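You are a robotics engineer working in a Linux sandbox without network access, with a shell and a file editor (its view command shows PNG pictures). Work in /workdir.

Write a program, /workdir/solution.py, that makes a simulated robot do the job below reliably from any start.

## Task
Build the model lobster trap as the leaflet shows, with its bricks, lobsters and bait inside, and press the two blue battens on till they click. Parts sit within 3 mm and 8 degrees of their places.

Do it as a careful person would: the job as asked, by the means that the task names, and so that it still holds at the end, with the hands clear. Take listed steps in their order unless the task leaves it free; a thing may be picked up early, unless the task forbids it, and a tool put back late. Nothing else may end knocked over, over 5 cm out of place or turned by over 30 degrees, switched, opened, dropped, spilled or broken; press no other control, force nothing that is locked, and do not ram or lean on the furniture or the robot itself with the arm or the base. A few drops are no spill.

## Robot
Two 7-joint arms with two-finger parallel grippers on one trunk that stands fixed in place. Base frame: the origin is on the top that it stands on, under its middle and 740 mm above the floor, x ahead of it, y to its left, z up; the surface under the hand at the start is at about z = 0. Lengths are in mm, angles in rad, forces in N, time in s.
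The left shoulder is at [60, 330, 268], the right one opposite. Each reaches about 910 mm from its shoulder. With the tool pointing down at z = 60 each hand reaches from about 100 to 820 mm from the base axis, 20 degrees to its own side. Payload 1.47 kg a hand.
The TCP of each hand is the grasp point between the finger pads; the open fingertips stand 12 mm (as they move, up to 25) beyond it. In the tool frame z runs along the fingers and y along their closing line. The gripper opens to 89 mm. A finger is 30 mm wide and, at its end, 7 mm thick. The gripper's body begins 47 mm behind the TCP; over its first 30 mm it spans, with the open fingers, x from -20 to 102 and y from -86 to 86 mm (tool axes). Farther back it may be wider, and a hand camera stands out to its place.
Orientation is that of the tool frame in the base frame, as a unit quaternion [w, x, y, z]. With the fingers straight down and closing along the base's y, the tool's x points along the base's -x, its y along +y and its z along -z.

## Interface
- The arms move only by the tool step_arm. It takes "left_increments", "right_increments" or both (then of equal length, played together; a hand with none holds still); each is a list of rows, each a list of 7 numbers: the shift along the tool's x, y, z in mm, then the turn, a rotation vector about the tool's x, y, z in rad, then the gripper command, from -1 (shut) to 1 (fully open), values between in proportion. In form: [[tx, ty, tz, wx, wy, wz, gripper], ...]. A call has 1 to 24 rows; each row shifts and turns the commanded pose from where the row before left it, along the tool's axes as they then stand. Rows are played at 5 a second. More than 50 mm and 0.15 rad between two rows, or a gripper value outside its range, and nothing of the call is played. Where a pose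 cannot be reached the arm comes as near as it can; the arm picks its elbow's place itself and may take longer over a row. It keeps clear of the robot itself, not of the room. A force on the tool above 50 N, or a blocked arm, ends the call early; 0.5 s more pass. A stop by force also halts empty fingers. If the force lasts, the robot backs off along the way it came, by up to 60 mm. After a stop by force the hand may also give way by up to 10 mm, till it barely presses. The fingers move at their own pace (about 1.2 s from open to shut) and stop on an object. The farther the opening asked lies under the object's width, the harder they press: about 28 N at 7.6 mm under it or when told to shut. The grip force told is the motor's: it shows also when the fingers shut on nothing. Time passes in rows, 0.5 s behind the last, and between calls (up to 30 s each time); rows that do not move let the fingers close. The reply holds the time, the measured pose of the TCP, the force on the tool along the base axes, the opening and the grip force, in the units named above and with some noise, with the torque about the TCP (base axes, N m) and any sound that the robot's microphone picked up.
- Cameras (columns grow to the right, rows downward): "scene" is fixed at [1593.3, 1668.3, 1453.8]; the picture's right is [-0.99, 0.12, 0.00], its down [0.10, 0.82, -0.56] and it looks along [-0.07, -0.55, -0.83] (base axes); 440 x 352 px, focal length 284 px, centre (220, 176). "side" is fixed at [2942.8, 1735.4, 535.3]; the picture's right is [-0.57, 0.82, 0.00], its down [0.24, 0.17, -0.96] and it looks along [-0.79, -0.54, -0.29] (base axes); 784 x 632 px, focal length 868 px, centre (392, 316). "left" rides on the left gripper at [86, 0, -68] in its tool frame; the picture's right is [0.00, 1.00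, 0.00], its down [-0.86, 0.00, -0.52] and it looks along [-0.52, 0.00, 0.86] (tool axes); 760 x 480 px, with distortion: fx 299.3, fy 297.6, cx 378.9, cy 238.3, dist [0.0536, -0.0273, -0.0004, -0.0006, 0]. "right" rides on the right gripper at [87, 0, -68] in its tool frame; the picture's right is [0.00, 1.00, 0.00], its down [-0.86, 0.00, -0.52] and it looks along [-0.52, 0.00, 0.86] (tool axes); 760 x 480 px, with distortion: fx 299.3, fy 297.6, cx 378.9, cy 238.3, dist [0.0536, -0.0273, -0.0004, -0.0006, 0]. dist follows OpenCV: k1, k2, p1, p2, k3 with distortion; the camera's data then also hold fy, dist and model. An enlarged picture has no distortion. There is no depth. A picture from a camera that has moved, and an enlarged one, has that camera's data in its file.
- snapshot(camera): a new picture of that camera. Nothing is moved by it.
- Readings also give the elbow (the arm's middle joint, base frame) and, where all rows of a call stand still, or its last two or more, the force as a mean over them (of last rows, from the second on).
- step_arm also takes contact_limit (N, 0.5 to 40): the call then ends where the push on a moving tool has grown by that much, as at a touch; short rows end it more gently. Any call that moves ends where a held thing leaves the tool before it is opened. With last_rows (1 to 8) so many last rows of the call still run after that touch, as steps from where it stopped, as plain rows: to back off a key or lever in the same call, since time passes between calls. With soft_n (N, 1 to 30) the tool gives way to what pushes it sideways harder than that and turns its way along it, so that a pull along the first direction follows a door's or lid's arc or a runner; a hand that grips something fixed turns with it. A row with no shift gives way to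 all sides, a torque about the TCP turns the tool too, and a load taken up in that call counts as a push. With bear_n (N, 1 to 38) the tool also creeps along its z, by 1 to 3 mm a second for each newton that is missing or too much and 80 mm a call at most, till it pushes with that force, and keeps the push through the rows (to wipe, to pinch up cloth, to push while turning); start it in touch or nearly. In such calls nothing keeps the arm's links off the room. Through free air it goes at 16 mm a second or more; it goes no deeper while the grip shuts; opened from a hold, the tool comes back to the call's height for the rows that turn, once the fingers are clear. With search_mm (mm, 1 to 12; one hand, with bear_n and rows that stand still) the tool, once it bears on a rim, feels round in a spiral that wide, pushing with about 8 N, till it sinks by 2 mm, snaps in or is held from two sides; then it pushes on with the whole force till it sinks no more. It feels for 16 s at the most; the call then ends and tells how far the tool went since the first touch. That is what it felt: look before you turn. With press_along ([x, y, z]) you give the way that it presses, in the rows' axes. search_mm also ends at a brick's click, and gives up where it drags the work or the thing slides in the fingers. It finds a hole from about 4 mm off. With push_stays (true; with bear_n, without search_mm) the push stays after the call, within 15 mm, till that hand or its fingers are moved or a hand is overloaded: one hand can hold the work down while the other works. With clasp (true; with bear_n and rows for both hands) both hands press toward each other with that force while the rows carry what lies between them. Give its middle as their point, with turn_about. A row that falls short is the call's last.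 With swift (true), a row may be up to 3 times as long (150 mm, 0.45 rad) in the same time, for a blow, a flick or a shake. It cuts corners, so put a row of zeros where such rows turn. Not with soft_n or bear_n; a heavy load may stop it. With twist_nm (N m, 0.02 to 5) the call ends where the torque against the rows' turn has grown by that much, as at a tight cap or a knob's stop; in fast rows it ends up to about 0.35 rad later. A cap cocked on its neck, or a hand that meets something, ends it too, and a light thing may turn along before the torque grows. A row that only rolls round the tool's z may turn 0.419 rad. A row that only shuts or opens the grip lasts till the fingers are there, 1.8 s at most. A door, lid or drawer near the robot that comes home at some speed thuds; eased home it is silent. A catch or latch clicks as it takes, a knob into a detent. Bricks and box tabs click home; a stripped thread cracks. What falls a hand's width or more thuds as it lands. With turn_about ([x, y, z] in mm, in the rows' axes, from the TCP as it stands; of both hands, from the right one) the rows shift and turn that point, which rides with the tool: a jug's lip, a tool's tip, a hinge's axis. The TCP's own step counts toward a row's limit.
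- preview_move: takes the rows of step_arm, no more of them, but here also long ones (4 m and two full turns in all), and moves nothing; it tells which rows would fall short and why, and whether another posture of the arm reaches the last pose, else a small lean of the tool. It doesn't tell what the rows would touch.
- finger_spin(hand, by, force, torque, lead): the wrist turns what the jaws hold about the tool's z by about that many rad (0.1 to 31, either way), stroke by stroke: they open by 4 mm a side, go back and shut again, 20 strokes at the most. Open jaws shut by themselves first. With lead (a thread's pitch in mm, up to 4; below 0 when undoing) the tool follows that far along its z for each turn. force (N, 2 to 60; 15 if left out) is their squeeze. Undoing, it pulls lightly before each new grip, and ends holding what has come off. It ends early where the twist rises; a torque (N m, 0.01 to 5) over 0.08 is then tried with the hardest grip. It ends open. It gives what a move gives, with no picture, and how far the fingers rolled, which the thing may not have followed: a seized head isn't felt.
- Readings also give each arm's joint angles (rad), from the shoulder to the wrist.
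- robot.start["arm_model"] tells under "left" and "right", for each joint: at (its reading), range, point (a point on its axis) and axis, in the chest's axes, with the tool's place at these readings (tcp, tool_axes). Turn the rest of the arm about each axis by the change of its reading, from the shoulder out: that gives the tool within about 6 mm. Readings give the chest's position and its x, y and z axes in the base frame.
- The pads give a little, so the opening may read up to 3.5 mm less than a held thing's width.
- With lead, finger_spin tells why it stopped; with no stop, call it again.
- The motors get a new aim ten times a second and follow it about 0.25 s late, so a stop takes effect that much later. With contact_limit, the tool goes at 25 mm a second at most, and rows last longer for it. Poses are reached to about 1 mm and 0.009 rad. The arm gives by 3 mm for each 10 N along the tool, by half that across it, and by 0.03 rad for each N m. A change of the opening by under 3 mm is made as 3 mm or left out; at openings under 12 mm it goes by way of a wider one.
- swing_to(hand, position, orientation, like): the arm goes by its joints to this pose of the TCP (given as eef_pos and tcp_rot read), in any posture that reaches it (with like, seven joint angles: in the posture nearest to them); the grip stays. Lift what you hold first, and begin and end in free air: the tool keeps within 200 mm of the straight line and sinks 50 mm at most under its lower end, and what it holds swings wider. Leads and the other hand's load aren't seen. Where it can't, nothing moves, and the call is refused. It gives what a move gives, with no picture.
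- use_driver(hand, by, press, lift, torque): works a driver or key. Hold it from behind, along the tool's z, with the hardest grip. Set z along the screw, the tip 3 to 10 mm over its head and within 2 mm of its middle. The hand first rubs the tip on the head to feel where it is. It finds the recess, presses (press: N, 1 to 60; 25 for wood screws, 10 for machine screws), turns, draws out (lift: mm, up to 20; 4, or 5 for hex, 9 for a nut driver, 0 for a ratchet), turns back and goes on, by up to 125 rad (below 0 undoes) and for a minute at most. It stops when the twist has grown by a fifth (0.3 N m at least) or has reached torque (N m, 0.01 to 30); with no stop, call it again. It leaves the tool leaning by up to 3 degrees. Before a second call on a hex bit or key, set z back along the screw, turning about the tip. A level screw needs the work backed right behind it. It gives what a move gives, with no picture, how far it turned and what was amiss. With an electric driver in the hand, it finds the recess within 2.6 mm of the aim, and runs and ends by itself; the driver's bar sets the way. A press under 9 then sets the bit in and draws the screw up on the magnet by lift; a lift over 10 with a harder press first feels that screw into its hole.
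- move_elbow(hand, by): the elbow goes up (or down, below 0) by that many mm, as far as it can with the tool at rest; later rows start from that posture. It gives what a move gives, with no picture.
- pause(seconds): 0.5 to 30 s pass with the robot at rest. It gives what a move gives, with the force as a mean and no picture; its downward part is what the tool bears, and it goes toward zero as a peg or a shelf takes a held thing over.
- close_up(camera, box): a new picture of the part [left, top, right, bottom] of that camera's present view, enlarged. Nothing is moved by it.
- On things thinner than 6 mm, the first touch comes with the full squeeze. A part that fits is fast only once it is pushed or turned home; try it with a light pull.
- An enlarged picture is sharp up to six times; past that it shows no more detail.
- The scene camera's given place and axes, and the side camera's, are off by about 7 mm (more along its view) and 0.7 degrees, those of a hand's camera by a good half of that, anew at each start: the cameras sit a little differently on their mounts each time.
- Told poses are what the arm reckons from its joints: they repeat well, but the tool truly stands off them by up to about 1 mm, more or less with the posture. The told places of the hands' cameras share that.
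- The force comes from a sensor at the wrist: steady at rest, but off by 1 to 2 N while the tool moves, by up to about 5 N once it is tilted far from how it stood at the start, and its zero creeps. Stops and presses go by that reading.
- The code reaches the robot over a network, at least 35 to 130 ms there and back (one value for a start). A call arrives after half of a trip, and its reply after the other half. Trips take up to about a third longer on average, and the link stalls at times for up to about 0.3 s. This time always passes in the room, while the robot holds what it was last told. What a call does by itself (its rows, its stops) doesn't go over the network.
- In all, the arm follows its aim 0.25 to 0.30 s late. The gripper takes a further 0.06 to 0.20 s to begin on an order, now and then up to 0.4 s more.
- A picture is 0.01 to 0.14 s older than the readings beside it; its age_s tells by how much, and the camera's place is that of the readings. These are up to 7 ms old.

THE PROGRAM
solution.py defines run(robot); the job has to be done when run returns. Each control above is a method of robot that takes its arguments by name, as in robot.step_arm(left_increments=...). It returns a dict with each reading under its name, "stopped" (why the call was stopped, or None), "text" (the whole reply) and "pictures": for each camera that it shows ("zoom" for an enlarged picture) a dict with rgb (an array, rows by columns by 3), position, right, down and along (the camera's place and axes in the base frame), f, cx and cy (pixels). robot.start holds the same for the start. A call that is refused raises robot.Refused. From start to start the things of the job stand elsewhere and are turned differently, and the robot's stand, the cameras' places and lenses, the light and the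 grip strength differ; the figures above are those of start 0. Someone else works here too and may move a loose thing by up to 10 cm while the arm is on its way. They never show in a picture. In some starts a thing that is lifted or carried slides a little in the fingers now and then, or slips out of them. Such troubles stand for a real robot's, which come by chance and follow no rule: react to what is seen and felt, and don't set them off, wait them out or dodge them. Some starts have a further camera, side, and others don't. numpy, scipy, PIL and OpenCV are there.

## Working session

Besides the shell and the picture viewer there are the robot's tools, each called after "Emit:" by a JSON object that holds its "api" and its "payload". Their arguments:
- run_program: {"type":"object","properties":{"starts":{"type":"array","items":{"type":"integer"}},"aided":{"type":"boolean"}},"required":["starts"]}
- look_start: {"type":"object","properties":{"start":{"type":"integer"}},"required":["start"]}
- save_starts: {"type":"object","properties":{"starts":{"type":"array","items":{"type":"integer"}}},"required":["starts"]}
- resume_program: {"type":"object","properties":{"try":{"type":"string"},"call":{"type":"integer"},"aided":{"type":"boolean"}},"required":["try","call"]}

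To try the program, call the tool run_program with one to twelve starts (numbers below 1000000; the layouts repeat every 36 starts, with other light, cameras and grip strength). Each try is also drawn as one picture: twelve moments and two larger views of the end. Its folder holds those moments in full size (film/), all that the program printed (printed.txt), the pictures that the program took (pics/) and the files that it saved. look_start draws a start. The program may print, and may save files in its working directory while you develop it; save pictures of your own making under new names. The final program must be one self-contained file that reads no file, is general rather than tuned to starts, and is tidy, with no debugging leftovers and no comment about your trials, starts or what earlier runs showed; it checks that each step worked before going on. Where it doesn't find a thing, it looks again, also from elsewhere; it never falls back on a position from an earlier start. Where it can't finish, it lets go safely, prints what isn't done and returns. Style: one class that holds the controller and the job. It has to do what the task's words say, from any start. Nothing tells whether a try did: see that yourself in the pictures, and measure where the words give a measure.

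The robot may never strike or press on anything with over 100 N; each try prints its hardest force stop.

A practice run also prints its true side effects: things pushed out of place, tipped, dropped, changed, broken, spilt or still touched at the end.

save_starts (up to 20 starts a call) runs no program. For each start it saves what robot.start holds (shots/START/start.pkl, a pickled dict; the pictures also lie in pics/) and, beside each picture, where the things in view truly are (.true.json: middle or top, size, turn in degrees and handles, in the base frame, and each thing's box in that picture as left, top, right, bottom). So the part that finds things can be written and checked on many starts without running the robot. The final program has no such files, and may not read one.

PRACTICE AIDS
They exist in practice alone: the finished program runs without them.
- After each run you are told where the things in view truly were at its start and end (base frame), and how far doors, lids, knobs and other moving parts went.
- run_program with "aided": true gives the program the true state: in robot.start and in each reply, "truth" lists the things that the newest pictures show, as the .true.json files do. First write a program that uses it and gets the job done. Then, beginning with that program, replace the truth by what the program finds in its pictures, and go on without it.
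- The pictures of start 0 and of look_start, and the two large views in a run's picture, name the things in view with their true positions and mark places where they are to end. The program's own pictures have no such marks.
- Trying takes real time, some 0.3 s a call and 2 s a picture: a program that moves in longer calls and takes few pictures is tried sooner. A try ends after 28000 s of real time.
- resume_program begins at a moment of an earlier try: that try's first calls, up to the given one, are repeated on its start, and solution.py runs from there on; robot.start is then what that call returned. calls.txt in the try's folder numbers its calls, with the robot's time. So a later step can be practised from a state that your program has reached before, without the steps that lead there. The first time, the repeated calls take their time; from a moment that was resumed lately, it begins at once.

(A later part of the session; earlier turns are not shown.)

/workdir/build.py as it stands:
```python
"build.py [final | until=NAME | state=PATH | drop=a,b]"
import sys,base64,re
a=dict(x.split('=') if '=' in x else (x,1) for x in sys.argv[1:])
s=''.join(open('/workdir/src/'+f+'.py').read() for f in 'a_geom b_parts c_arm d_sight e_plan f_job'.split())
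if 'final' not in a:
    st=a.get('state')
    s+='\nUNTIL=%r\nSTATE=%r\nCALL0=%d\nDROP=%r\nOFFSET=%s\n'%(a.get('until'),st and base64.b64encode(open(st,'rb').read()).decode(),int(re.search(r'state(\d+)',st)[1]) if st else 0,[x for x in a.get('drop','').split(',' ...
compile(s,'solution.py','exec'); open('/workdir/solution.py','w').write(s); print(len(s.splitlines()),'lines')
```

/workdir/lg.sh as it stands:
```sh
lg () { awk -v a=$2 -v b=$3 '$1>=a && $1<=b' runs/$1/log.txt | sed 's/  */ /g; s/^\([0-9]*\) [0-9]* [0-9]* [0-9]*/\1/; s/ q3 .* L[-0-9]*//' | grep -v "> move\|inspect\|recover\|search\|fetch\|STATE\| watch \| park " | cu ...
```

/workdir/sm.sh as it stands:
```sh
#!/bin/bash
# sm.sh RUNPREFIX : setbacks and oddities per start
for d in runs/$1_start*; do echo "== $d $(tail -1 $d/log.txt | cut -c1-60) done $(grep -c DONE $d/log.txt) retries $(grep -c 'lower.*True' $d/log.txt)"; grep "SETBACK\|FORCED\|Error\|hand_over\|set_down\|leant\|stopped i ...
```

```bash
cd /workdir && . ./lg.sh; for s in 41 43 45 36 44 47 48; do echo "=== $s"; grep -n "FORCED\|fit_in batten\|DONE batten\|plan .*\|snap\|SETBACK" runs/025_start$s/log.txt | awk '/fit_in batten/{f=1} f' | sed 's/  */ /g; s/^[0-9]*://; s/ q3 .* L[-0-9]*//' | cut -c1-150 | head -16; done
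```

```text
=== 41
425 838 104 1810 fit_in batten [-115. 0. 112.]
425 838 105 1811 plan left 0.61 16 26 [434.71 414.64 23.78] z [-0. 0. -1.] to [517.29 -88.59 117. ] z [ 0. 0. -1.] True
435 865 105 1849 FORCED DROP
438 871 105 1860 SETBACK the batten slipped out of the fingers
446 888 109 1886 fit_in batten [-115. 0. 112.]
446 888 121 1899 plan right 7.55 10 20 [454.36 315.39 25.52] z [ 0.01 0.19 -0.98] to [480. 0. 200.] z [ 0.34 0.62 -0.71] True
446 888 121 1899 plan left 1.55 16 26 [454.36 315.39 25.52] z [-0.34 -0.62 -0.71] to [517.29 -88.59 117. ] z [-0. 0. -1.] True
538 1046 125 2603 SETBACK the batten doesn't click
547 1065 128 2637 fit_in batten [-115. 0. 112.]
587 1118 129 3011 SETBACK the batten doesn't click
595 1133 131 3036 fit_in batten [-115. 0. 112.]
636 1188 131 3414 SETBACK the batten doesn't click
644 1204 133 3441 fit_in batten [-115. 0. 112.]
684 1255 133 3793 SETBACK the batten doesn't click
692 1270 136 3822 fit_in batten [-115. 0. 112.]
732 1325 137 4177 SETBACK the batten doesn't click
=== 43
452 919 121 1894 fit_in batten [-115. 0. 112.]
452 919 123 1895 plan left 0.52 16 26 [431.11 419.69 23.73] z [ 0. 0. -1.] to [494.14 -59.61 117. ] z [-0. 0. -1.] True
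462 941 123 1927 FORCED DROP
465 946 123 1935 SETBACK the batten slipped out of the fingers
473 963 126 1960 fit_in batten [-115. 0. 112.]
473 963 127 1960 plan left 0.51 16 26 [436.12 378.81 23.35] z [-0. -0. -1.] to [494.14 -59.61 117. ] z [-0. 0. -1.] True
501 1009 129 2086 > step l 2 [494.9 -63.4 147.4] e [ -0. 2.5 -11.2] F [-3.9 1.7 15.9] g 0.0 heard: snap | stops so far: 1
503 1012 129 2100 DONE batten
503 1012 129 2100 fit_in batten [115. 0. 112.]
503 1012 129 2101 plan left 0.32 16 26 [433.77 469.65 23.96] z [ 0. 0. -1.] to [455.5 166.47 117. ] z [-0. 0. -1.] True
576 1114 132 2785 SETBACK the batten doesn't click
586 1137 143 2825 fit_in batten [115. 0. 112.]
586 1137 153 2836 plan left 1.56 10 15 [448.98 201.1 43.21] z [ 0.07 -0.37 -0.92] to [402.5 590. 17.81] z [ 0. -0.32 -0.95] False
588 1164 153 2865 SETBACK the batten isn't where it was
605 1214 177 2950 fit_in batten [115. 0. 112.]
605 1214 184 2957 SETBACK the fingers can't get at the batten
=== 45
383 717 97 1580 fit_in batten [-115. 0. 112.]
383 717 99 1582 plan left 0.65 16 26 [411.68 468.96 23.34] z [-0. -0. -1.] to [504.74 -48.72 117. ] z [ 0. 0. -1.] True
392 737 99 1610 FORCED DROP
395 744 99 1634 SETBACK the batten slipped out of the fingers
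403 760 109 1668 fit_in batten [-115. 0. 112.]
403 760 110 1668 plan left 1.44 16 26 [486.74 94.36 117.19] z [ 0.01 -0.02 -1. ] to [504.54 -48.65 117. ] z [ 0. 0. -1.] True
406 781 110 1691 SETBACK there is no free way for the arm
414 796 112 1714 fit_in batten [-115. 0. 112.]
414 796 113 1714 plan left 1.43 16 26 [486.52 94.45 117.1 ] z [ 0.01 -0.02 -1. ] to [504.45 -48.55 117. ] z [-0. 0. -1.] True
417 804 113 1724 SETBACK there is no free way for the arm
425 819 115 1745 fit_in batten [-115. 0. 112.]
425 819 115 1746 plan left 1.9 16 26 [486.67 94.48 117.21] z [ 0.01 -0.02 -1. ] to [504.45 -48.58 117. ] z [ 0. 0. -1.] True
493 908 118 2241 SETBACK the batten doesn't click
503 927 121 2274 fit_in batten [-115. 0. 112.]
503 927 122 2275 plan right 1.06 16 21 [505.89 -56.44 117.6 ] z [ 0. 0.08 -1. ] to [505.38 -49.69 117. ] z [ 0. 0. -1.] True
571 1030 124 2869 SETBACK the batten doesn't click
=== 36
409 783 109 1743 fit_in batten [-115. 0. 112.]
409 783 111 1745 plan left 0.32 16 26 [445.36 420.58 23.95] z [ 0. 0. -1.] to [607.08 41.96 117. ] z [-0. 0. -1.] True
419 811 111 1784 FORCED DROP
422 814 111 1790 SETBACK the batten slipped out of the fingers
430 831 114 1814 fit_in batten [-115. 0. 112.]
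430 831 114 1815 plan left 0.32 16 26 [444.09 416.79 23.16] z [ 0. 0. -1.] to [607.08 41.96 117. ] z [-0. 0. -1.] True
461 877 116 1946 > step l 2 [610.6 41.5 147.6] e [ -0.4 3.1 -13.9] F [-1.1 2.7 18.5] g 0.0 heard: snap
463 880 116 1959 DONE batten
463 880 116 1959 fit_in batten [115. 0. 112.]
463 880 117 1959 plan left 0.32 16 26 [434.36 465.56 23.76] z [-0. 0. -1.] to [384.21 98.51 117. ] z [-0. 0. -1.] True
498 931 119 2097 > step l 2 [386.4 97.1 147.7] e [-0.2 1.7 -8. ] F [-2.8 4.1 17.8] g 0.0 heard: snap
500 934 119 2106 DONE batten
=== 44
455 974 147 2035 fit_in batten [-115. 0. 112.]
455 974 149 2036 plan right 1.03 16 26 [434.73 215.16 24. ] z [-0. 0. -1.] to [ 609.61 -167.24 117. ] z [-0. 0. -1.] True
466 1003 149 2077 FORCED DROP
469 1007 149 2085 SETBACK the batten slipped out of the fingers
478 1029 152 2121 fit_in batten [-115. 0. 112.]
478 1029 152 2121 plan right 0.86 16 26 [457.63 163.55 24.07] z [ 0. 0. -1.] to [ 609.61 -167.24 117. ] z [-0. 0. -1.] True
515 1088 155 2268 > step r 2 [ 611. -168.6 147.9] e [-0.3 0.7 -4.9] F [-2.1 -2. 7.8] g 0.0 heard: snap
517 1090 155 2277 DONE batten
517 1090 155 2277 fit_in batten [115. 0. 112.]
517 1090 155 2278 plan left 0.58 16 26 [434.58 265.1 23.73] z [-0. 0. -1.] to [397.42 -79.5 117. ] z [-0. 0. -1.] True
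547 1139 157 2409 > step l 2 [400.1 -80.7 147.6] e [ -0.2 2.1 -14. ] F [-3. 7.2 24.6] g 0.0 heard: snap
549 1142 157 2421 DONE batten
=== 47
458 963 118 1952 fit_in batten [-115. 0. 112.]
458 963 119 1953 plan left 0.32 16 26 [433.79 466.03 23.36] z [-0. -0. -1.] to [424.41 91.89 117. ] z [ 0. -0. -1.] True
466 982 120 1982 FORCED DROP
469 986 120 1990 SETBACK the batten slipped out of the fingers
478 1004 123 2017 fit_in batten [-115. 0. 112.]
478 1004 124 2017 plan left 0.32 16 26 [428.69 278.61 23.37] z [-0. 0. -1.] to [424.44 92.09 117. ] z [ 0. -0. -1.] True
505 1049 126 2134 > step l 2 [427.3 91.2 147.6] e [ 0.5 -1.9 -8.4] F [-2.7 3.3 14.3] g 0.0 heard: snap
507 1052 126 2144 DONE batten
507 1052 126 2144 fit_in batten [115. 0. 112.]
507 1052 126 2144 plan left 0.31 16 26 [434.3 416.3 23.99] z [-0. 0. -1.] to [654.43 82.98 117. ] z [ 0. -0. -1.] True
537 1105 128 2283 > step l 2 [656.8 82.7 147.4] e [ 0.4 -1.7 -11. ] F [-2.7 0. 12.8] g 0.0 heard: snap
539 1108 128 2294 DONE batten
=== 48
434 850 116 1863 fit_in batten [-115. 0. 112.]
434 850 117 1865 plan left 0.86 16 26 [437.91 311.6 23.19] z [-0. 0. -1.] to [ 486.49 -161.62 117. ] z [ 0. 0. -1.] True
444 872 118 1896 FORCED DROP
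447 876 118 1903 SETBACK the batten slipped out of the fingers
456 894 121 1928 fit_in batten [-115. 0. 112.]
456 894 121 1929 plan left 0.86 16 26 [442.47 278.83 23.09] z [ 0. 0. -1.] to [ 486.49 -161.62 117. ] z [ 0. 0. -1.] True
486 939 123 2047 > step l 2 [ 486.4 -163.4 148.2] e [ 0.1 2.5 -11.3] F [-3.2 2.5 15.1] g 0.0 heard: snap
488 942 123 2057 DONE batten
488 942 123 2057 fit_in batten [115. 0. 112.]
488 942 124 2058 plan left 0.5 16 26 [387.19 366.7 23.63] z [ 0. 0. -1.] to [494.18 69.24 117. ] z [-0. 0. -1.] True
518 985 126 2186 > step l 2 [495. 66.8 147.9] e [ 0.1 1.7 -13.9] F [-10.1 4.4 24.9] g 0.0 heard: snap
520 988 126 2197 DONE batten
```

```bash
cd /workdir && . ./lg.sh; lg 025_start41 478 520 150; echo; lg 025_start43 518 556 150
```

```text
479 #223 trap [159] sh 0.75 ti 0.94 n 578 d [0.41 1.9 0.02] deg [0. 0.01 0.04]
479 #224 trap [158] sh 0.77 ti 0.86 n 496 d [ 0.05 -0.78 0.13] deg [-0.05 0.02 0.02]
479 #225 batten [158, 159] sh 0.76 ti 0.89 n 334 d [ 0.44 -0.14 0.34] deg [-0.1 -0.19 -0. ]
479 #226 batten [158, 159] sh 0.78 ti 0.89 n 333 d [ 0.49 -0.16 0.38] deg [-0.09 -0.2 0.01]
480 > step l 3 8 [517.1 -87.1 153.1] e [-0.5 -0.2 -0.2] F [ 0.4 -0.1 -1.4] g 15.8 
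482 #227 trap [160, 161] sh 0.76 ti 0.96 n 668 d [-0.05 0.06 -0.16] deg [-0.03 -0.03 -0. ]
482 #228 batten [160, 161] sh 0.76 ti 0.86 n 331 d [ 0.14 -0.18 -0.11] deg [-0.09 0.01 0. ]
482 #229 batten [160, 161] sh 0.76 ti 0.86 n 331 d [ 0.16 -0.18 -0.11] deg [-0.09 0.03 -0. ]
482 lower [517.32 -87.06 137.91] False
483 > step l 3 8 [517.3 -87.1 146.4] e [-0. 0. 1.] F [ 0.4 0.1 -1.5] g 15.8 
484 > step l 4 6 [517.4 -87.7 139.2] e [ 0.1 0.6 -2.8] F [-0.1 0.2 1.6] g 15.8 
484 release
485 > step l 1 [516.8 -86.7 136.9] e [-0.5 -0.3 -0.5] F [ 0.5 -0.1 -1.7] g 20.5 
486 > step l 7 [517.4 -87.7 165.8] e [ 0.1 0.6 -0.8] F [ 0.3 0.1 -1.7] g 20.5 
486 confirm left [-115. 0. 112.]
488 #230 trap [163] sh 0.78 ti 0.97 n 545 d [-0.06 0.8 -0.15] deg [-0.01 0.01 -0.02]
488 #231 trap [162] sh 0.78 ti 0.87 n 523 d [-0.02 -1.18 0.44] deg [-0.01 0.04 -0.01]
488 #232 batten [162, 163] sh 0.79 ti 0.99 n 433 d [-0.15 -0.23 0.87] deg [-1.39 0.03 -0.06]
488 press 
489 > step l 1 [517.4 -87.6 165.8] e [-0. -0.1 -0. ] F [ 0.4 0. -1.8] g 0.0 
490 > step l 6 [517.5 -87.7 164.1] e [-0.1 -0.4 0.2] F [ 0.3 0. -1.6] g 0.0 
491 > step l 3 8 [517.6 -88. 152.3] e [ 0. -0.1 0.2] F [ 0.3 -0.2 -1.6] g 0.0 
492 > step l 10 6 [518. -88.4 147.5] e [ 0.5 0.3 -14. ] F [ 0.3 0.3 -1. ] g 0.0 stopped in row 7 (left hand): TOUCH
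493 > step l 2 [518. -88.2 147.5] e [-0. -0.2 -3. ] F [ 0.3 -0.5 2.5] g 0.0 
494 > step l 2 [518. -88.3 147.5] e [-0. -0.1 -6. ] F [-1.5 1. 6.7] g 0.0 
495 > step l 2 [518.1 -88.6 147.5] e [ 0.1 0.2 -9. ] F [-2.9 2.2 11. ] g 0.0 
496 > step l 2 [518. -89.7 147.5] e [ 0.1 1.3 -12. ] F [-4. 3.1 15.1] g 0.0 
497 > step l 2 [518.1 -90.2 147.5] e [ 0.2 1.8 -15. ] F [-5.1 3.5 18.9] g 0.0 
498 > step l 2 [518.4 -90.9 147.6] e [ 0.6 2.5 -18.1] F [-5.9 3.4 22.5] g 0.0 
499 > step l 2 [518.6 -92.2 147.8] e [ 0.9 3.8 -21.3] F [-7.1 3.9 26.6] g 0.0 
500 > step l 2 [518.7 -92.2 147.8] e [ 1. 3.7 -24.3] F [-7.3 4. 29.9] g 0.0 
501 > step l 2 [518.7 -93. 147.7] e [ 1. 4.5 -27.2] F [-8.7 4.7 34.1] g 0.0 
502 > step l 2 [518.9 -93.8 147.7] e [ 1.3 5.3 -30.2] F [-9.4 4.7 37.7] g 0.0 
503 > step l 2 [518.7 -95.5 148. ] e [ 1.2 7. -33.5] F [-10.9 4.5 41.2] g 0.0 
504 > step l 9 [518.4 -94.5 157.5] e [-0.4 -1. 0.5] F [ 0.4 -0.1 -1.8] g 0.0 
505 > step l 3 [518.8 -95.3 163.7] e [ 0.1 -0.2 0.6] F [ 0.5 0. -1.6] g 0.0 
506 > step l 6 [552.6 -89.8 164.4] e [-0.9 -0.5 -0.1] F [ 0.5 -0.1 -1.6] g 0.0 
507 > step l 3 8 [553.2 -90.7 152.2] e [-0.3 0.4 0.3] F [ 0.6 -0.2 -1.5] g 0.0 
508 > step l 10 6 [554.3 -91.4 147.4] e [ 0.9 1. -13.9] F [ 0.6 0.1 -1.2] g 0.0 stopped in row 7 (left hand): TOUCH
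509 > step l 2 [553.9 -91.1 147.4] e [-0.4 -0.3 -3. ] F [-0.3 0.1 2.4] g 0.0 
510 > step l 2 [554. -91.5 147.4] e [-0.3 0.1 -6. ] F [-1.6 1.4 6.2] g 0.0 
511 > step l 2 [554.1 -91.9 147.4] e [-0.2 0.5 -9. ] F [-3.1 2.3 10.5] g 0.0 
512 > step l 2 [554.1 -92.8 147.3] e [ -0.1 1.4 -11.9] F [-4.3 3. 14.2] g 0.0 
513 > step l 2 [554.1 -93.3 147.4] e [ -0.1 1.9 -15. ] F [-5. 3.4 17.9] g 0.0 
514 > step l 2 [554.2 -93.8 147.6] e [ 0. 2.4 -18.2] F [-5.5 3.7 21.3] g 0.0 
515 > step l 2 [554.2 -94.3 147.5] e [ 0.1 2.9 -21.1] F [-6.7 4. 25. ] g 0.0 
516 > step l 2 [554.3 -95.3 147.5] e [ 0.2 3.9 -24.1] F [-8.9 4.3 28.8] g 0.0 
517 > step l 2 [554.4 -95.8 147.7] e [ 0.4 4.4 -27.3] F [-9.3 4.4 32.2] g 0.0 
518 > step l 2 [554.3 -97.5 147.7] e [ 0.4 6.1 -30.3] F [-9.8 4. 35.7] g 0.0 
519 > step l 2 [554.3 -97.9 147.7] e [ 0.4 6.5 -33.3] F [-10.5 4.1 39.1] g 0.0 
520 > step l 2 [554.3 -99.1 147.7] e [ 0.5 7.7 -36.3] F [-11.6 4. 42.4] g 0.0 

518 #246 trap [175, 176] sh 0.59 ti 0.95 n 751 d [-0.09 0.14 0.02] deg [-0.01 -0.12 -0.06]
518 #247 batten [175, 176] sh 0.74 ti 1.00 n 339 d [-0.13 -0.17 0.24] deg [ 0.01 0.16 -0. ]
518 #248 batten [175, 176] sh 0.76 ti 1.00 n 339 d [-0.16 -0.17 0.23] deg [ 0.01 0.17 -0. ]
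518 lower [454.24 166.92 137.26] False
519 > step l 3 8 [454.9 166.4 146.6] e [0.6 0.6 0.2] F [ 0. -0.2 0. ] g 15.9 stops so far: 1
520 > step l 5 6 [453.9 167.4 136.3] e [-0.2 -0.5 -0.5] F [0.3 0.3 1.9] g 15.9 stops so far: 1
520 release
521 > step l 1 [453.9 166.8 135.9] e [-0.4 0.1 -0.1] F [ 0. -0.4 0. ] g 20.4 stops so far: 1
522 > step l 7 [454. 167.5 165.6] e [-0.1 -0.6 -0.5] F [ 0.2 -0.4 -0.2] g 20.4 stops so far: 1
522 confirm left [115. 0. 112.]
524 #249 trap [178] sh 0.66 ti 0.87 n 609 d [-0.61 -0.15 -0.33] deg [-0.02 -0.12 -0.05]
524 #250 trap [177] sh 0.68 ti 0.96 n 513 d [ 0.5 -0.05 0.91] deg [ 0.01 -0.13 0.16]
524 #251 batten [177, 178] sh 0.85 ti 1.00 n 441 d [-0.7 -0.67 0.19] deg [1.67 0.55 0.22]
524 press 
525 > step l 1 [454. 167.4 165.3] e [-0. 0.1 0.3] F [ 0.2 -0.1 -0.3] g 0.0 stops so far: 1
526 > step l 6 [454.3 166.5 164.1] e [ 0.1 -0.5 0.2] F [ 0.2 -0.1 0.1] g 0.0 stops so far: 1
527 > step l 3 8 [454.3 165.1 151.1] e [-0.1 0.9 0.8] F [0.2 0. 0.1] g 0.0 stops so far: 1
528 > step l 10 6 [454.7 166.7 143.4] e [ 0.6 -0.6 -10.5] F [0.3 0. 0.4] g 0.0 heard: pop | stops so far: 1 | stopped in row 8 (left hand): TOUCH
529 > step l 2 [454.8 165.6 140.1] e [-0.1 1.1 0.3] F [ 0.5 -0.1 0.2] g 0.0 stops so far: 1
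530 > step l 2 [454.6 165.6 137. ] e [-0.3 1.1 0.4] F [-0.1 -0.1 0.2] g 0.0 stops so far: 1
531 > step l 2 [454. 165.5 133.8] e [-0.9 1.1 0.6] F [ 0.2 -0.3 0.4] g 0.0 stops so far: 1
532 > step l 2 [453.9 165.7 131.7] e [-1. 0.8 -0.3] F [ 0.4 -0.1 0.3] g 0.0 stops so far: 1
533 > step l 2 [454.1 165.5 128.8] e [-0.8 1.1 -0.4] F [ 0.2 -0.1 0.1] g 0.0 stops so far: 1
534 > step l 2 [454.2 165.7 125.3] e [-0.7 0.9 0.1] F [ 0.1 -0.1 0.1] g 0.0 stops so far: 1
535 > step l 2 [454.3 165.4 122.6] e [-0.6 1.2 -0.2] F [ 0.2 -0.1 0.2] g 0.0 stops so far: 1
536 > step l 2 [454.2 165.5 119.7] e [-0.7 1.1 -0.3] F [0.3 0. 0.2] g 0.0 stops so far: 1
537 > step l 2 [454.3 165.7 116.6] e [-0.6 0.9 -0.2] F [ 0.3 -0.3 0.2] g 0.0 stops so far: 1
538 > step l 2 [454.4 165.5 113.2] e [-0.5 1.1 0.2] F [0.3 0. 0.3] g 0.0 stops so far: 1
539 > step l 2 [454.7 165.5 110.4] e [-0.2 1.2 0. ] F [ 0.1 -0.2 0.2] g 0.0 stops so far: 1
540 > step l 2 [454.7 165.6 107.4] e [-0.2 1.1 0. ] F [ 0. -0.1 0.3] g 0.0 stops so far: 1
541 > step l 3 [454. 164.5 117. ] e [-0.9 1. 0.4] F [ 0.1 -0.4 0.3] g 0.0 stops so far: 1
542 > step l 8 [453.7 164.6 164.5] e [-1.2 0.8 -0.2] F [ 0.2 -0.2 0. ] g 0.0 stops so far: 1
543 > step l 6 [489.8 172.5 163.9] e [ 0.1 -0.2 0.4] F [ 0.4 -0.4 0.2] g 0.0 stops so far: 1
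544 > step l 3 8 [490.4 172.2 151.7] e [0.7 0.2 0.2] F [-0.1 -0.3 0.4] g 0.0 stops so far: 1
545 > step l 10 6 [489.4 172.4 133.1] e [-0.3 -0.2 -0.2] F [ 0.3 -0.2 0.1] g 0.0 stops so far: 1
546 > step l 2 [488.6 171.9 130.2] e [-1.1 0.2 -0.3] F [ 0.3 -0.3 0.1] g 0.0 stops so far: 1
547 > step l 2 [488.8 172.1 127.1] e [-0.9 0. -0.2] F [ 0.2 -0.3 0.1] g 0.0 stops so far: 1
548 > step l 2 [488.8 172.1 124. ] e [-0.9 0. -0.1] F [ 0.2 -0.1 0.4] g 0.0 stops so far: 1
549 > step l 2 [488.9 171.9 120.9] e [-0.8 0.3 0. ] F [ 0.3 -0.3 0.2] g 0.0 stops so far: 1
550 > step l 2 [489.2 171.8 117.8] e [-0.6 0.4 0.1] F [ 0.1 -0.1 0.4] g 0.0 stops so far: 1
551 > step l 2 [489. 171.8 114.8] e [-0.8 0.4 0.1] F [-0.1 -0.3 0.4] g 0.0 stops so far: 1
552 > step l 2 [489.1 171.9 112. ] e [-0.6 0.3 -0.1] F [ 0.4 -0.2 0.1] g 0.0 stops so far: 1
553 > step l 2 [489.4 171.9 108.8] e [-0.4 0.3 0.1] F [ 0.3 -0.2 0.4] g 0.0 stops so far: 1
554 > step l 2 [489.3 171.8 105.7] e [-0.5 0.4 0.2] F [ 0.7 -0.2 0.1] g 0.0 stops so far: 1
555 > step l 2 [489.1 171.8 102.6] e [-0.7 0.4 0.3] F [ 0.3 -0.2 -0.1] g 0.0 stops so far: 1
556 > step l 2 [489.4 171.8 99.5] e [-0.4 0.4 0.4] F [ 0.4 -0.4 0.1] g 0.0 stops so far: 1
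```

```bash
cd /workdir && python build.py final && cat src/c_arm.py | sed -n 1,201p
```

```text
2191 lines


# ---------------------------------------------------------------- the gripper (tool axes) and the arm

OPEN = 88.8
CAMERA = pose((86.5, 0, -68), turn(Y * -0.544) @ turn(Z * np.pi / 2))


def tip_depth(gap):
    """How far the fingertips stand beyond the TCP."""
    return np.sqrt(55 ** 2 - (gap / 2 - 9) ** 2) - 30


@lru_cache(maxsize=64)
def finger_solids(gap, opened):
    """The two fingers, with the room they sweep between two openings."""
    inner, outer, low, high = gap / 2, opened / 2, tip_depth(gap), tip_depth(opened)
    solids = []
    for side in (-1, 1):
        outline = [(x, side * y, z) for y in (inner, outer + 7.5)
                   for x, z in ((-16, high - 45), (16, high - 45), (-16, low - 2.5), (16, low - 2.5), (-13.5, low),
                                (13.5, low))]
        solids += [solid(outline), box((-9, 9), (side * (inner + 7), side * (outer + 14.5)), (high - 45, low - 7.5))]
    return solids


@lru_cache(maxsize=64)
def body_solids(gap):
    half, tip = gap / 2, tip_depth(gap)
    knuckle = min(half + 47, 86)
    solids = [solid([(a * x, b * y, z) for a in (-1, 1) for b in (-1, 1) for x, y, z in ((23, 50, -44), (39, 47, -150))]),
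              box((-56, -28), (-20, 20), (-120, -78)), lathe(0, 0, [(42, -185), (42, -150)], 10)]
    for side in (-1, 1):
        solids.append(solid([(x, side * y, z) for x in (-7, 7) for y, z in (
            (half + 14, tip - 38), (knuckle, tip - 64), (knuckle, tip - 82), (45, -90), (half + 8, tip - 50))]))
        solids.append(solid([(x, side * y, z) for x in (-15, 15) for y, z in (
            (half + 2, tip - 44), (half + 19, tip - 39), (half + 22, tip - 52), (32, -58), (9, -50))]))
    return solids


CAMERA_SOLIDS = [solid(apply(CAMERA, box((-14, 14), (-13, 13), (-26, 0)).corners) - X * 7),
                 solid([(x, y, z + dz) for x, z in ((78, -88), (33, -120)) for y in (-6, 6) for dz in (-6, 6)])]
CAMERA_SHAPE = shape(CAMERA_SOLIDS)


@lru_cache(maxsize=64)
def hand_shape(gap):
    return shape(finger_solids(gap, gap) + body_solids(gap))


@lru_cache(maxsize=64)
def hand_points(gap, opened):
    """Points on the fingers, and points on the rest of the hand."""
    return surface(finger_solids(gap, opened), 3.0), surface(body_solids(opened) + CAMERA_SOLIDS, 9.0)


def arm_of(model, chest):
    """An arm's joints in the base frame, at the readings of its model."""
    return Record(at=np.array(model["at"]), range=np.array(model["range"]), points=apply(chest, model["point"]),
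                  axes=unit(np.array(model["axis"]) @ chest[:3, :3].T),
                  tool=chest @ pose(model["tcp"], upright(np.transpose(model["tool_axes"]))))


def arm_state(arm, joints):
    """Tool poses, points on the joints and their axes, for rows of joint angles."""
    moved = np.tile(np.eye(4), (len(joints), 1, 1))
    steps = Rotation.from_rotvec(((joints - arm.at)[..., None] * arm.axes).reshape(-1, 3)).as_matrix()
    steps = steps.reshape(-1, 7, 3, 3)
    points, axes = np.zeros((2, len(joints), 7, 3))
    for k in range(7):
        points[:, k] = moved[:, :3, :3] @ arm.points[k] + moved[:, :3, 3]
        axes[:, k] = moved[:, :3, :3] @ arm.axes[k]
        moved[:, :3, :3] = moved[:, :3, :3] @ steps[:, k]
        moved[:, :3, 3] = points[:, k] - moved[:, :3, :3] @ arm.points[k]
    return moved @ arm.tool, points, axes


def leeway(arm, joints):
    """How far (rad) rows of joint angles are from the stops and from a stretched elbow."""
    return np.min([(joints - arm.range[:, 0]).min(-1), (arm.range[:, 1] - joints).min(-1), joints[..., 3] - 0.5], axis=0)


def postures(arm, targets, swivel=0.0):
    """Joint angles for tool poses, and their leeway (below 0 where out of reach).
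    The elbow is on top, or swivelled outward by a roll of the upper arm."""
    offset = targets[:, :3, 3] - 150 * targets[:, :3, 2] - arm.points[1]
    joints = np.tile([0, 0.2, swivel, 1.7, 0, 1.3, 0], (len(targets), 1))
    joints[:, 0] = np.arctan2(offset[:, 1], offset[:, 0]) * arm.axes[0, 2]
    free = [0, 1, 3, 4, 5]
    for _ in range(16):
        tools, points, axes = arm_state(arm, joints)
        along = tools[:, None, :3, 2]
        miss = np.c_[(targets - tools)[:, :3, 3] / 300, (targets - tools)[:, :3, 2]]
        slope = np.concatenate([np.cross(axes, tools[:, None, :3, 3] - points) / 300, np.cross(axes, along)], 2)[:, free]
        step = np.linalg.solve(slope @ slope.transpose(0, 2, 1) + 2e-3 * np.eye(5), slope @ miss[..., None])[..., 0]
        joints[:, free] += step / np.maximum(1, np.abs(step).max(1, keepdims=True) / 0.35)
    tools, _, axes = arm_state(arm, joints)
    joints[:, 6] = np.arctan2((np.cross(tools[:, :3, 0], targets[:, :3, 0]) * axes[:, 6]).sum(1),
                              (tools[:, :3, 0] * targets[:, :3, 0]).sum(1))
    return joints, np.where(np.abs(miss).max(1) < 0.005, leeway(arm, joints), -1)


def follow(arm, joints, path):
    """The joint angles along a path when the joints move as little as they can; None if the arm can't follow."""
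    result = []
    for target in path:
        for _ in range(8):
            (tool,), (points,), (axes,) = arm_state(arm, joints[None])
            miss = np.r_[(target - tool)[:3, 3] / 300, turn_vector(target[:3, :3] @ tool[:3, :3].T)]
            slope = np.c_[np.cross(axes, tool[:3, 3] - points) / 300, axes]
            joints = joints + slope @ np.linalg.solve(slope.T @ slope + 2e-4 * np.eye(6), miss)
            if np.abs(miss).max() < 0.01:
                break
        else:
            return None
        result.append(joints)
    return np.array(result)


HAND_BALLS = np.array([(0, 0, -165, 55), (0, 0, -105, 62), (0, 45, -62, 45), (0, -45, -62, 45), (87, 0, -80, 26),
                       (55, 0, -105, 20), (0, 28, -10, 38), (0, -28, -10, 38)], float)
COLUMN_BALLS = np.array([(60, 330 * side, z, 60) for side in (-1, 1) for z in range(20, 290, 40)], float)


def moved_balls(tools, balls):
    """Balls (x, y, z, radius) that ride with a tool, for rows of its poses."""
    return np.array([np.c_[apply(tool, balls[:, :3]), balls[:, 3]] for tool in tools])


def link_balls(arm, joints):
    """Balls that cover the links from the shoulder to the wrist, for rows of joint angles.
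    The shoulder, the upper arm and the forearm each have a part that bulges toward the other arm."""
    _, points, axes = arm_state(arm, joints)
    shoulder, upper, elbow, wrist, flange = (points[:, k] for k in (1, 2, 3, 4, 6))
    lower = wrist + 0.8 * axes[:, 4] * ((elbow - wrist) * axes[:, 4]).sum(1, keepdims=True)
    inward, up, back = -np.sign(arm.points[0, 1]) * axes, unit(upper - shoulder), unit(lower - wrist)
    bulge, cuff = shoulder + 48 * inward[:, 1] + 16 * np.cross(axes[:, 1], up), wrist + 50 * inward[:, 5]
    links = ((shoulder, shoulder + 58 * inward[:, 1], 1, 56), (bulge + 15 * up, bulge + 110 * up, 3, 48),
             (shoulder, upper, 5, 64), (upper, elbow, 1, 72), (elbow, lower, 2, 65), (lower, wrist, 5, 62),
             (cuff + 140 * back, cuff, 2, 48), (wrist, flange, 2, 58))
    return np.stack([np.c_[a + (b - a) * (n + 1) / count, np.full(len(a), radius)]
                     for a, b, count, radius in links for n in range(count)], 1)


def ball_gap(first, second):
    """The least distance between each row of balls and one set of balls."""
    apart = np.linalg.norm(first[..., None, :3] - second[:, :3], axis=-1)
    return (apart - first[..., None, 3] - second[:, 3]).min((-1, -2))


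def link_gap(arm, joints, tall):
    """How far the links keep off some tall balls, for rows of joint angles."""
    return ball_gap(link_balls(arm, joints)[:, 1:10], tall)


def clear_postures(arm, targets, tall):
    """Postures with the elbow swivelled where that keeps the links off the tall balls, their leeway, and that gap."""
    joints, room = postures(arm, targets)
    gap = link_gap(arm, joints, tall)
    for swivel in (0.75, -0.5):
        tight = np.flatnonzero((gap < 15) & (room > 0))
        if len(tight):
            swivelled, slack = postures(arm, targets[tight], swivel)
            wider = link_gap(arm, swivelled, tall)
            better = (wider > gap[tight] + 4) & (slack > 0.12)
            for old, new in ((joints, swivelled), (room, slack), (gap, wider)):
                old[tight[better]] = new[better]
    return joints, room, gap


def sag(arm, joints):
    """How far the elbow is below its highest place for the same tool pose."""
    tools, points, _ = arm_state(arm, joints[None])
    return arm_state(arm, postures(arm, tools)[0])[1][0, 3, 2] - points[0, 3, 2]


def drawn_in(arm, tool, radius):
    """A tool pose, brought level toward the shoulder till it is within a radius of it."""
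    out = (tool[:3, 3] - arm.points[0]) * (1, 1, 0)
    return shifted(tool, -unit(out) * max(np.linalg.norm(out) - radius, 0))


def glide(start, end, step, winding=0):
    """Poses from start to end in even rows; winding adds whole turns to the roll about the tool's z."""
    axis = np.cross(start[:3, 2], end[:3, 2])
    tilt = unit(axis) * np.arctan2(np.linalg.norm(axis), start[:3, 2] @ end[:3, 2])
    rest = (turn(tilt) @ start[:3, :3]).T @ end[:3, :3]
    roll = np.arctan2(rest[1, 0], rest[0, 0]) + 2 * np.pi * winding
    way = end[:3, 3] - start[:3, 3]
    count = int(np.ceil(max(np.linalg.norm(way) / step, np.hypot(np.linalg.norm(tilt), roll) / 0.14, 1)))
    return [pose(start[:3, 3] + way * t, turn(tilt * t) @ start[:3, :3] @ turn(Z * roll * t))
            for t in np.arange(1, count + 1) / count]


def looking(point, distance, heading, elevation, raised=0.0):
    """The tool pose whose camera sees a point from that way, while it looks more steeply by the angle raised."""
    def ray(slope):
        return np.array([np.cos(heading) * np.cos(slope), np.sin(heading) * np.cos(slope), -np.sin(slope)])

    along, right = ray(elevation + raised), np.array([-np.sin(heading), np.cos(heading), 0])
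    return pose(point - distance * ray(elevation), np.c_[right, np.cross(along, right), along]) @ invert(CAMERA)
```

Emit:
{"api": "run_program", "payload": {"starts": [1000,1001]}}

```text
start 1000: the program ran to its end; ended at 934 s after 473 calls; force stops 0; side effects: none; picture: runs/026_start1000/film.png
truly, at the start (base frame, mm): trap floor middle [485.0, -28.0, 23.0], turned 93.0 degrees; side panel middle [435.0, -354.0, 52.0], turned 98.0 degrees; side panel middle [386.0, -360.0, 52.0], turned 98.0 degrees; top lath middle [630.0, -328.0, 30.0], turned 98.0 degrees; top lath middle [584.0, -334.0, 30.0], turned 98.0 degrees; top lath middle [539.0, -340.0, 30.0], turned 98.0 degrees; top lath middle [493.0, -346.0, 30.0], turned 98.0 degrees; end frame middle [423.0, 170.0, 61.0], turned 88.0 degrees; end frame middle [425.0, 260.0, 61.0], turned 88.0 degrees; net frame middle [424.0, 215.0, 53.0], turned 88.0 degrees; ballast brick middle [708.0, 350.0, 12.0], turned -96.0 degrees; toy lobster middle [623.0, 189.0, 21.0], turned 88.0 degrees; ballast brick middle [560.0, 240.0, 27.0], turned -134.0 degrees; toy lobster middle [627.0, 299.0, 21.0], turned 88.0 degrees; bait bead middle [539.0, 314.0, 32.0], turned -88.0 degrees; model buoy middle [559.0, 376.0, 53.0], turned 88.0 degrees
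truly, at the end (base frame, mm): trap floor middle [485.0, -29.0, 23.0], turned 93.0 degrees; side panel middle [565.0, -25.0, 55.0], turned 93.0 degrees; side panel middle [405.0, -33.0, 55.0], turned 93.0 degrees; top lath middle [431.0, -31.0, 107.0], turned 93.0 degrees; top lath middle [504.0, -27.0, 107.0], turned 93.0 degrees; top lath middle [539.0, -26.0, 107.0], turned 93.0 degrees; top lath middle [467.0, -29.0, 107.0], turned 93.0 degrees; end frame middle [491.0, -144.0, 64.0], turned -87.0 degrees; end frame middle [480.0, 86.0, 64.0], turned 93.0 degrees; net frame middle [485.0, -29.0, 56.0], turned -87.0 degrees; ballast brick middle [435.0, -89.0, 15.0], turned -87.0 degrees; toy lobster middle [519.0, 29.0, 19.0], turned 93.0 degrees; ballast brick middle [540.0, -84.0, 15.0], turned -87.0 degrees; toy lobster middle [447.0, 26.0, 19.0], turned 93.0 degrees; bait bead middle [488.0, -86.0, 20.0], turned -19.0 degrees; model buoy middle [485.0, -29.0, 138.0], turned -126.0 degrees

start 1001: the program ran to its end; ended at 994 s after 510 calls; force stops 0; side effects: none; picture: runs/026_start1001/film.png
truly, at the start (base frame, mm): trap floor middle [580.0, -59.0, 23.0], turned 1.0 degrees; side panel middle [435.0, -339.0, 52.0], turned 84.0 degrees; side panel middle [386.0, -333.0, 52.0], turned 84.0 degrees; top lath middle [630.0, -360.0, 30.0], turned 84.0 degrees; top lath middle [584.0, -355.0, 30.0], turned 84.0 degrees; top lath middle [539.0, -350.0, 30.0], turned 84.0 degrees; top lath middle [493.0, -345.0, 30.0], turned 84.0 degrees; end frame middle [435.0, 165.0, 61.0], turned 90.0 degrees; end frame middle [435.0, 255.0, 61.0], turned 90.0 degrees; net frame middle [435.0, 210.0, 53.0], turned 90.0 degrees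; ballast brick middle [560.0, 170.0, 27.0], turned 90.0 degrees; toy lobster middle [635.0, 190.0, 21.0], turned 90.0 degrees; ballast brick middle [560.0, 255.0, 27.0], turned 90.0 degrees; toy lobster middle [635.0, 300.0, 21.0], turned 90.0 degrees; bait bead middle [541.0, 318.0, 32.0], turned 46.0 degrees; model buoy middle [618.0, 459.0, 15.0], turned 177.0 degrees
truly, at the end (base frame, mm): trap floor middle [580.0, -59.0, 23.0], turned 1.0 degrees; side panel middle [582.0, -138.0, 55.0], turned 1.0 degrees; side panel middle [579.0, 22.0, 55.0], turned -179.0 degrees; top lath middle [579.0, -4.0, 107.0], turned -179.0 degrees; top lath middle [581.0, -40.0, 107.0], turned -179.0 degrees; top lath middle [581.0, -76.0, 107.0], turned -179.0 degrees; top lath middle [582.0, -112.0, 107.0], turned -179.0 degrees; end frame middle [696.0, -56.0, 64.0], turned -179.0 degrees; end frame middle [466.0, -61.0, 64.0], turned -179.0 degrees; net frame middle [580.0, -58.0, 56.0], turned -179.0 degrees; ballast brick middle [523.0, -6.0, 15.0], turned 1.0 degrees; toy lobster middle [636.0, -22.0, 19.0], turned 1.0 degrees; ballast brick middle [524.0, -113.0, 15.0], turned 1.0 degrees; toy lobster middle [637.0, -94.0, 19.0], turned 1.0 degrees; bait bead middle [523.0, -59.0, 20.0], turned 147.0 degrees; model buoy middle [581.0, -58.0, 138.0], turned -44.0 degrees
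```

```bash
cd /workdir && ./sm.sh 025 170 14 2>/dev/null | awk '/start43/{f=1} /start44/{f=0} f'; grep -n "heard" runs/025_start43/log.txt | sed 's/  */ /g' | cut -c1-200 | head; grep -l "heard: pop" runs/*/log.txt; cat runs/*/log.txt | grep -o "heard: [a-z ,]*" | sort | uniq -c
```

```text
== runs/025_start43 727 1662 400 3708  END rss 582 done 16 retries 1
146 335 69 757 > step l 7 8 [693.3 260.9 31.7] e [ 3.4 -0.2 -3.5] F [ 0.2 -0.1 0. ] g 65.9 q3 -0.31 q7 0.37 L37 the left wrist leant on something, up to 16 N | stops so f
146 335 69 757 SETBACK the fingers don't get round the brick
164 384 78 833 set_down [402.5 590. 25.72]
300 640 92 1309 FORCED DROP
302 642 92 1317 > step l 1 [429.3 289.7 241.1] e [-0.6 0.3 0.2] F [ 0.2 -0.4 -0.2] g 24.4 q3 0.19 q7 -0.28 L77 heard: thud | stops so far: 1
303 644 92 1319 SETBACK the net frame slipped out of the fingers
319 689 103 1402 hand_over 
462 941 123 1927 FORCED DROP
464 944 123 1934 > step l 1 [436.4 379. 235.5] e [0.6 0. 0.5] F [ 0.1 -0.1 0.3] g 24.4 q3 -0.00 q7 -0.16 L75 heard: thud | stops so far: 1
465 946 123 1935 SETBACK the batten slipped out of the fingers
576 1114 132 2785 SETBACK the batten doesn't click
588 1164 153 2865 SETBACK the batten isn't where it was
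605 1214 184 2957 SETBACK the fingers can't get at the batten
621 1271 213 3055 SETBACK the fingers can't get at the batten
500:302 642 92 1317 > step l 1 [429.3 289.7 241.1] e [-0.6 0.3 0.2] F [ 0.2 -0.4 -0.2] g 24.4 q3 0.19 q7 -0.28 L77 heard: thud | stops so far: 1
784:464 944 123 1934 > step l 1 [436.4 379. 235.5] e [0.6 0. 0.5] F [ 0.1 -0.1 0.3] g 24.4 q3 -0.00 q7 -0.16 L75 heard: thud | stops so far: 1
842:501 1009 129 2086 > step l 2 [494.9 -63.4 147.4] e [ -0. 2.5 -11.2] F [-3.9 1.7 15.9] g 0.0 q3 0.33 q7 1.01 L60 heard: snap | stops so far: 1
887:528 1053 131 2199 > step l 10 6 [454.7 166.7 143.4] e [ 0.6 -0.6 -10.5] F [0.3 0. 0.4] g 0.0 q3 0.21 q7 0.56 L74 heard: pop | stops so far: 1 | stopped in row 8 (left hand): TOUCH
runs/025_start43/log.txt
      1 heard: pop 
     92 heard: snap
      8 heard: snap 
     15 heard: thud
     13 heard: thud 
      1 heard: thud, thud 
```

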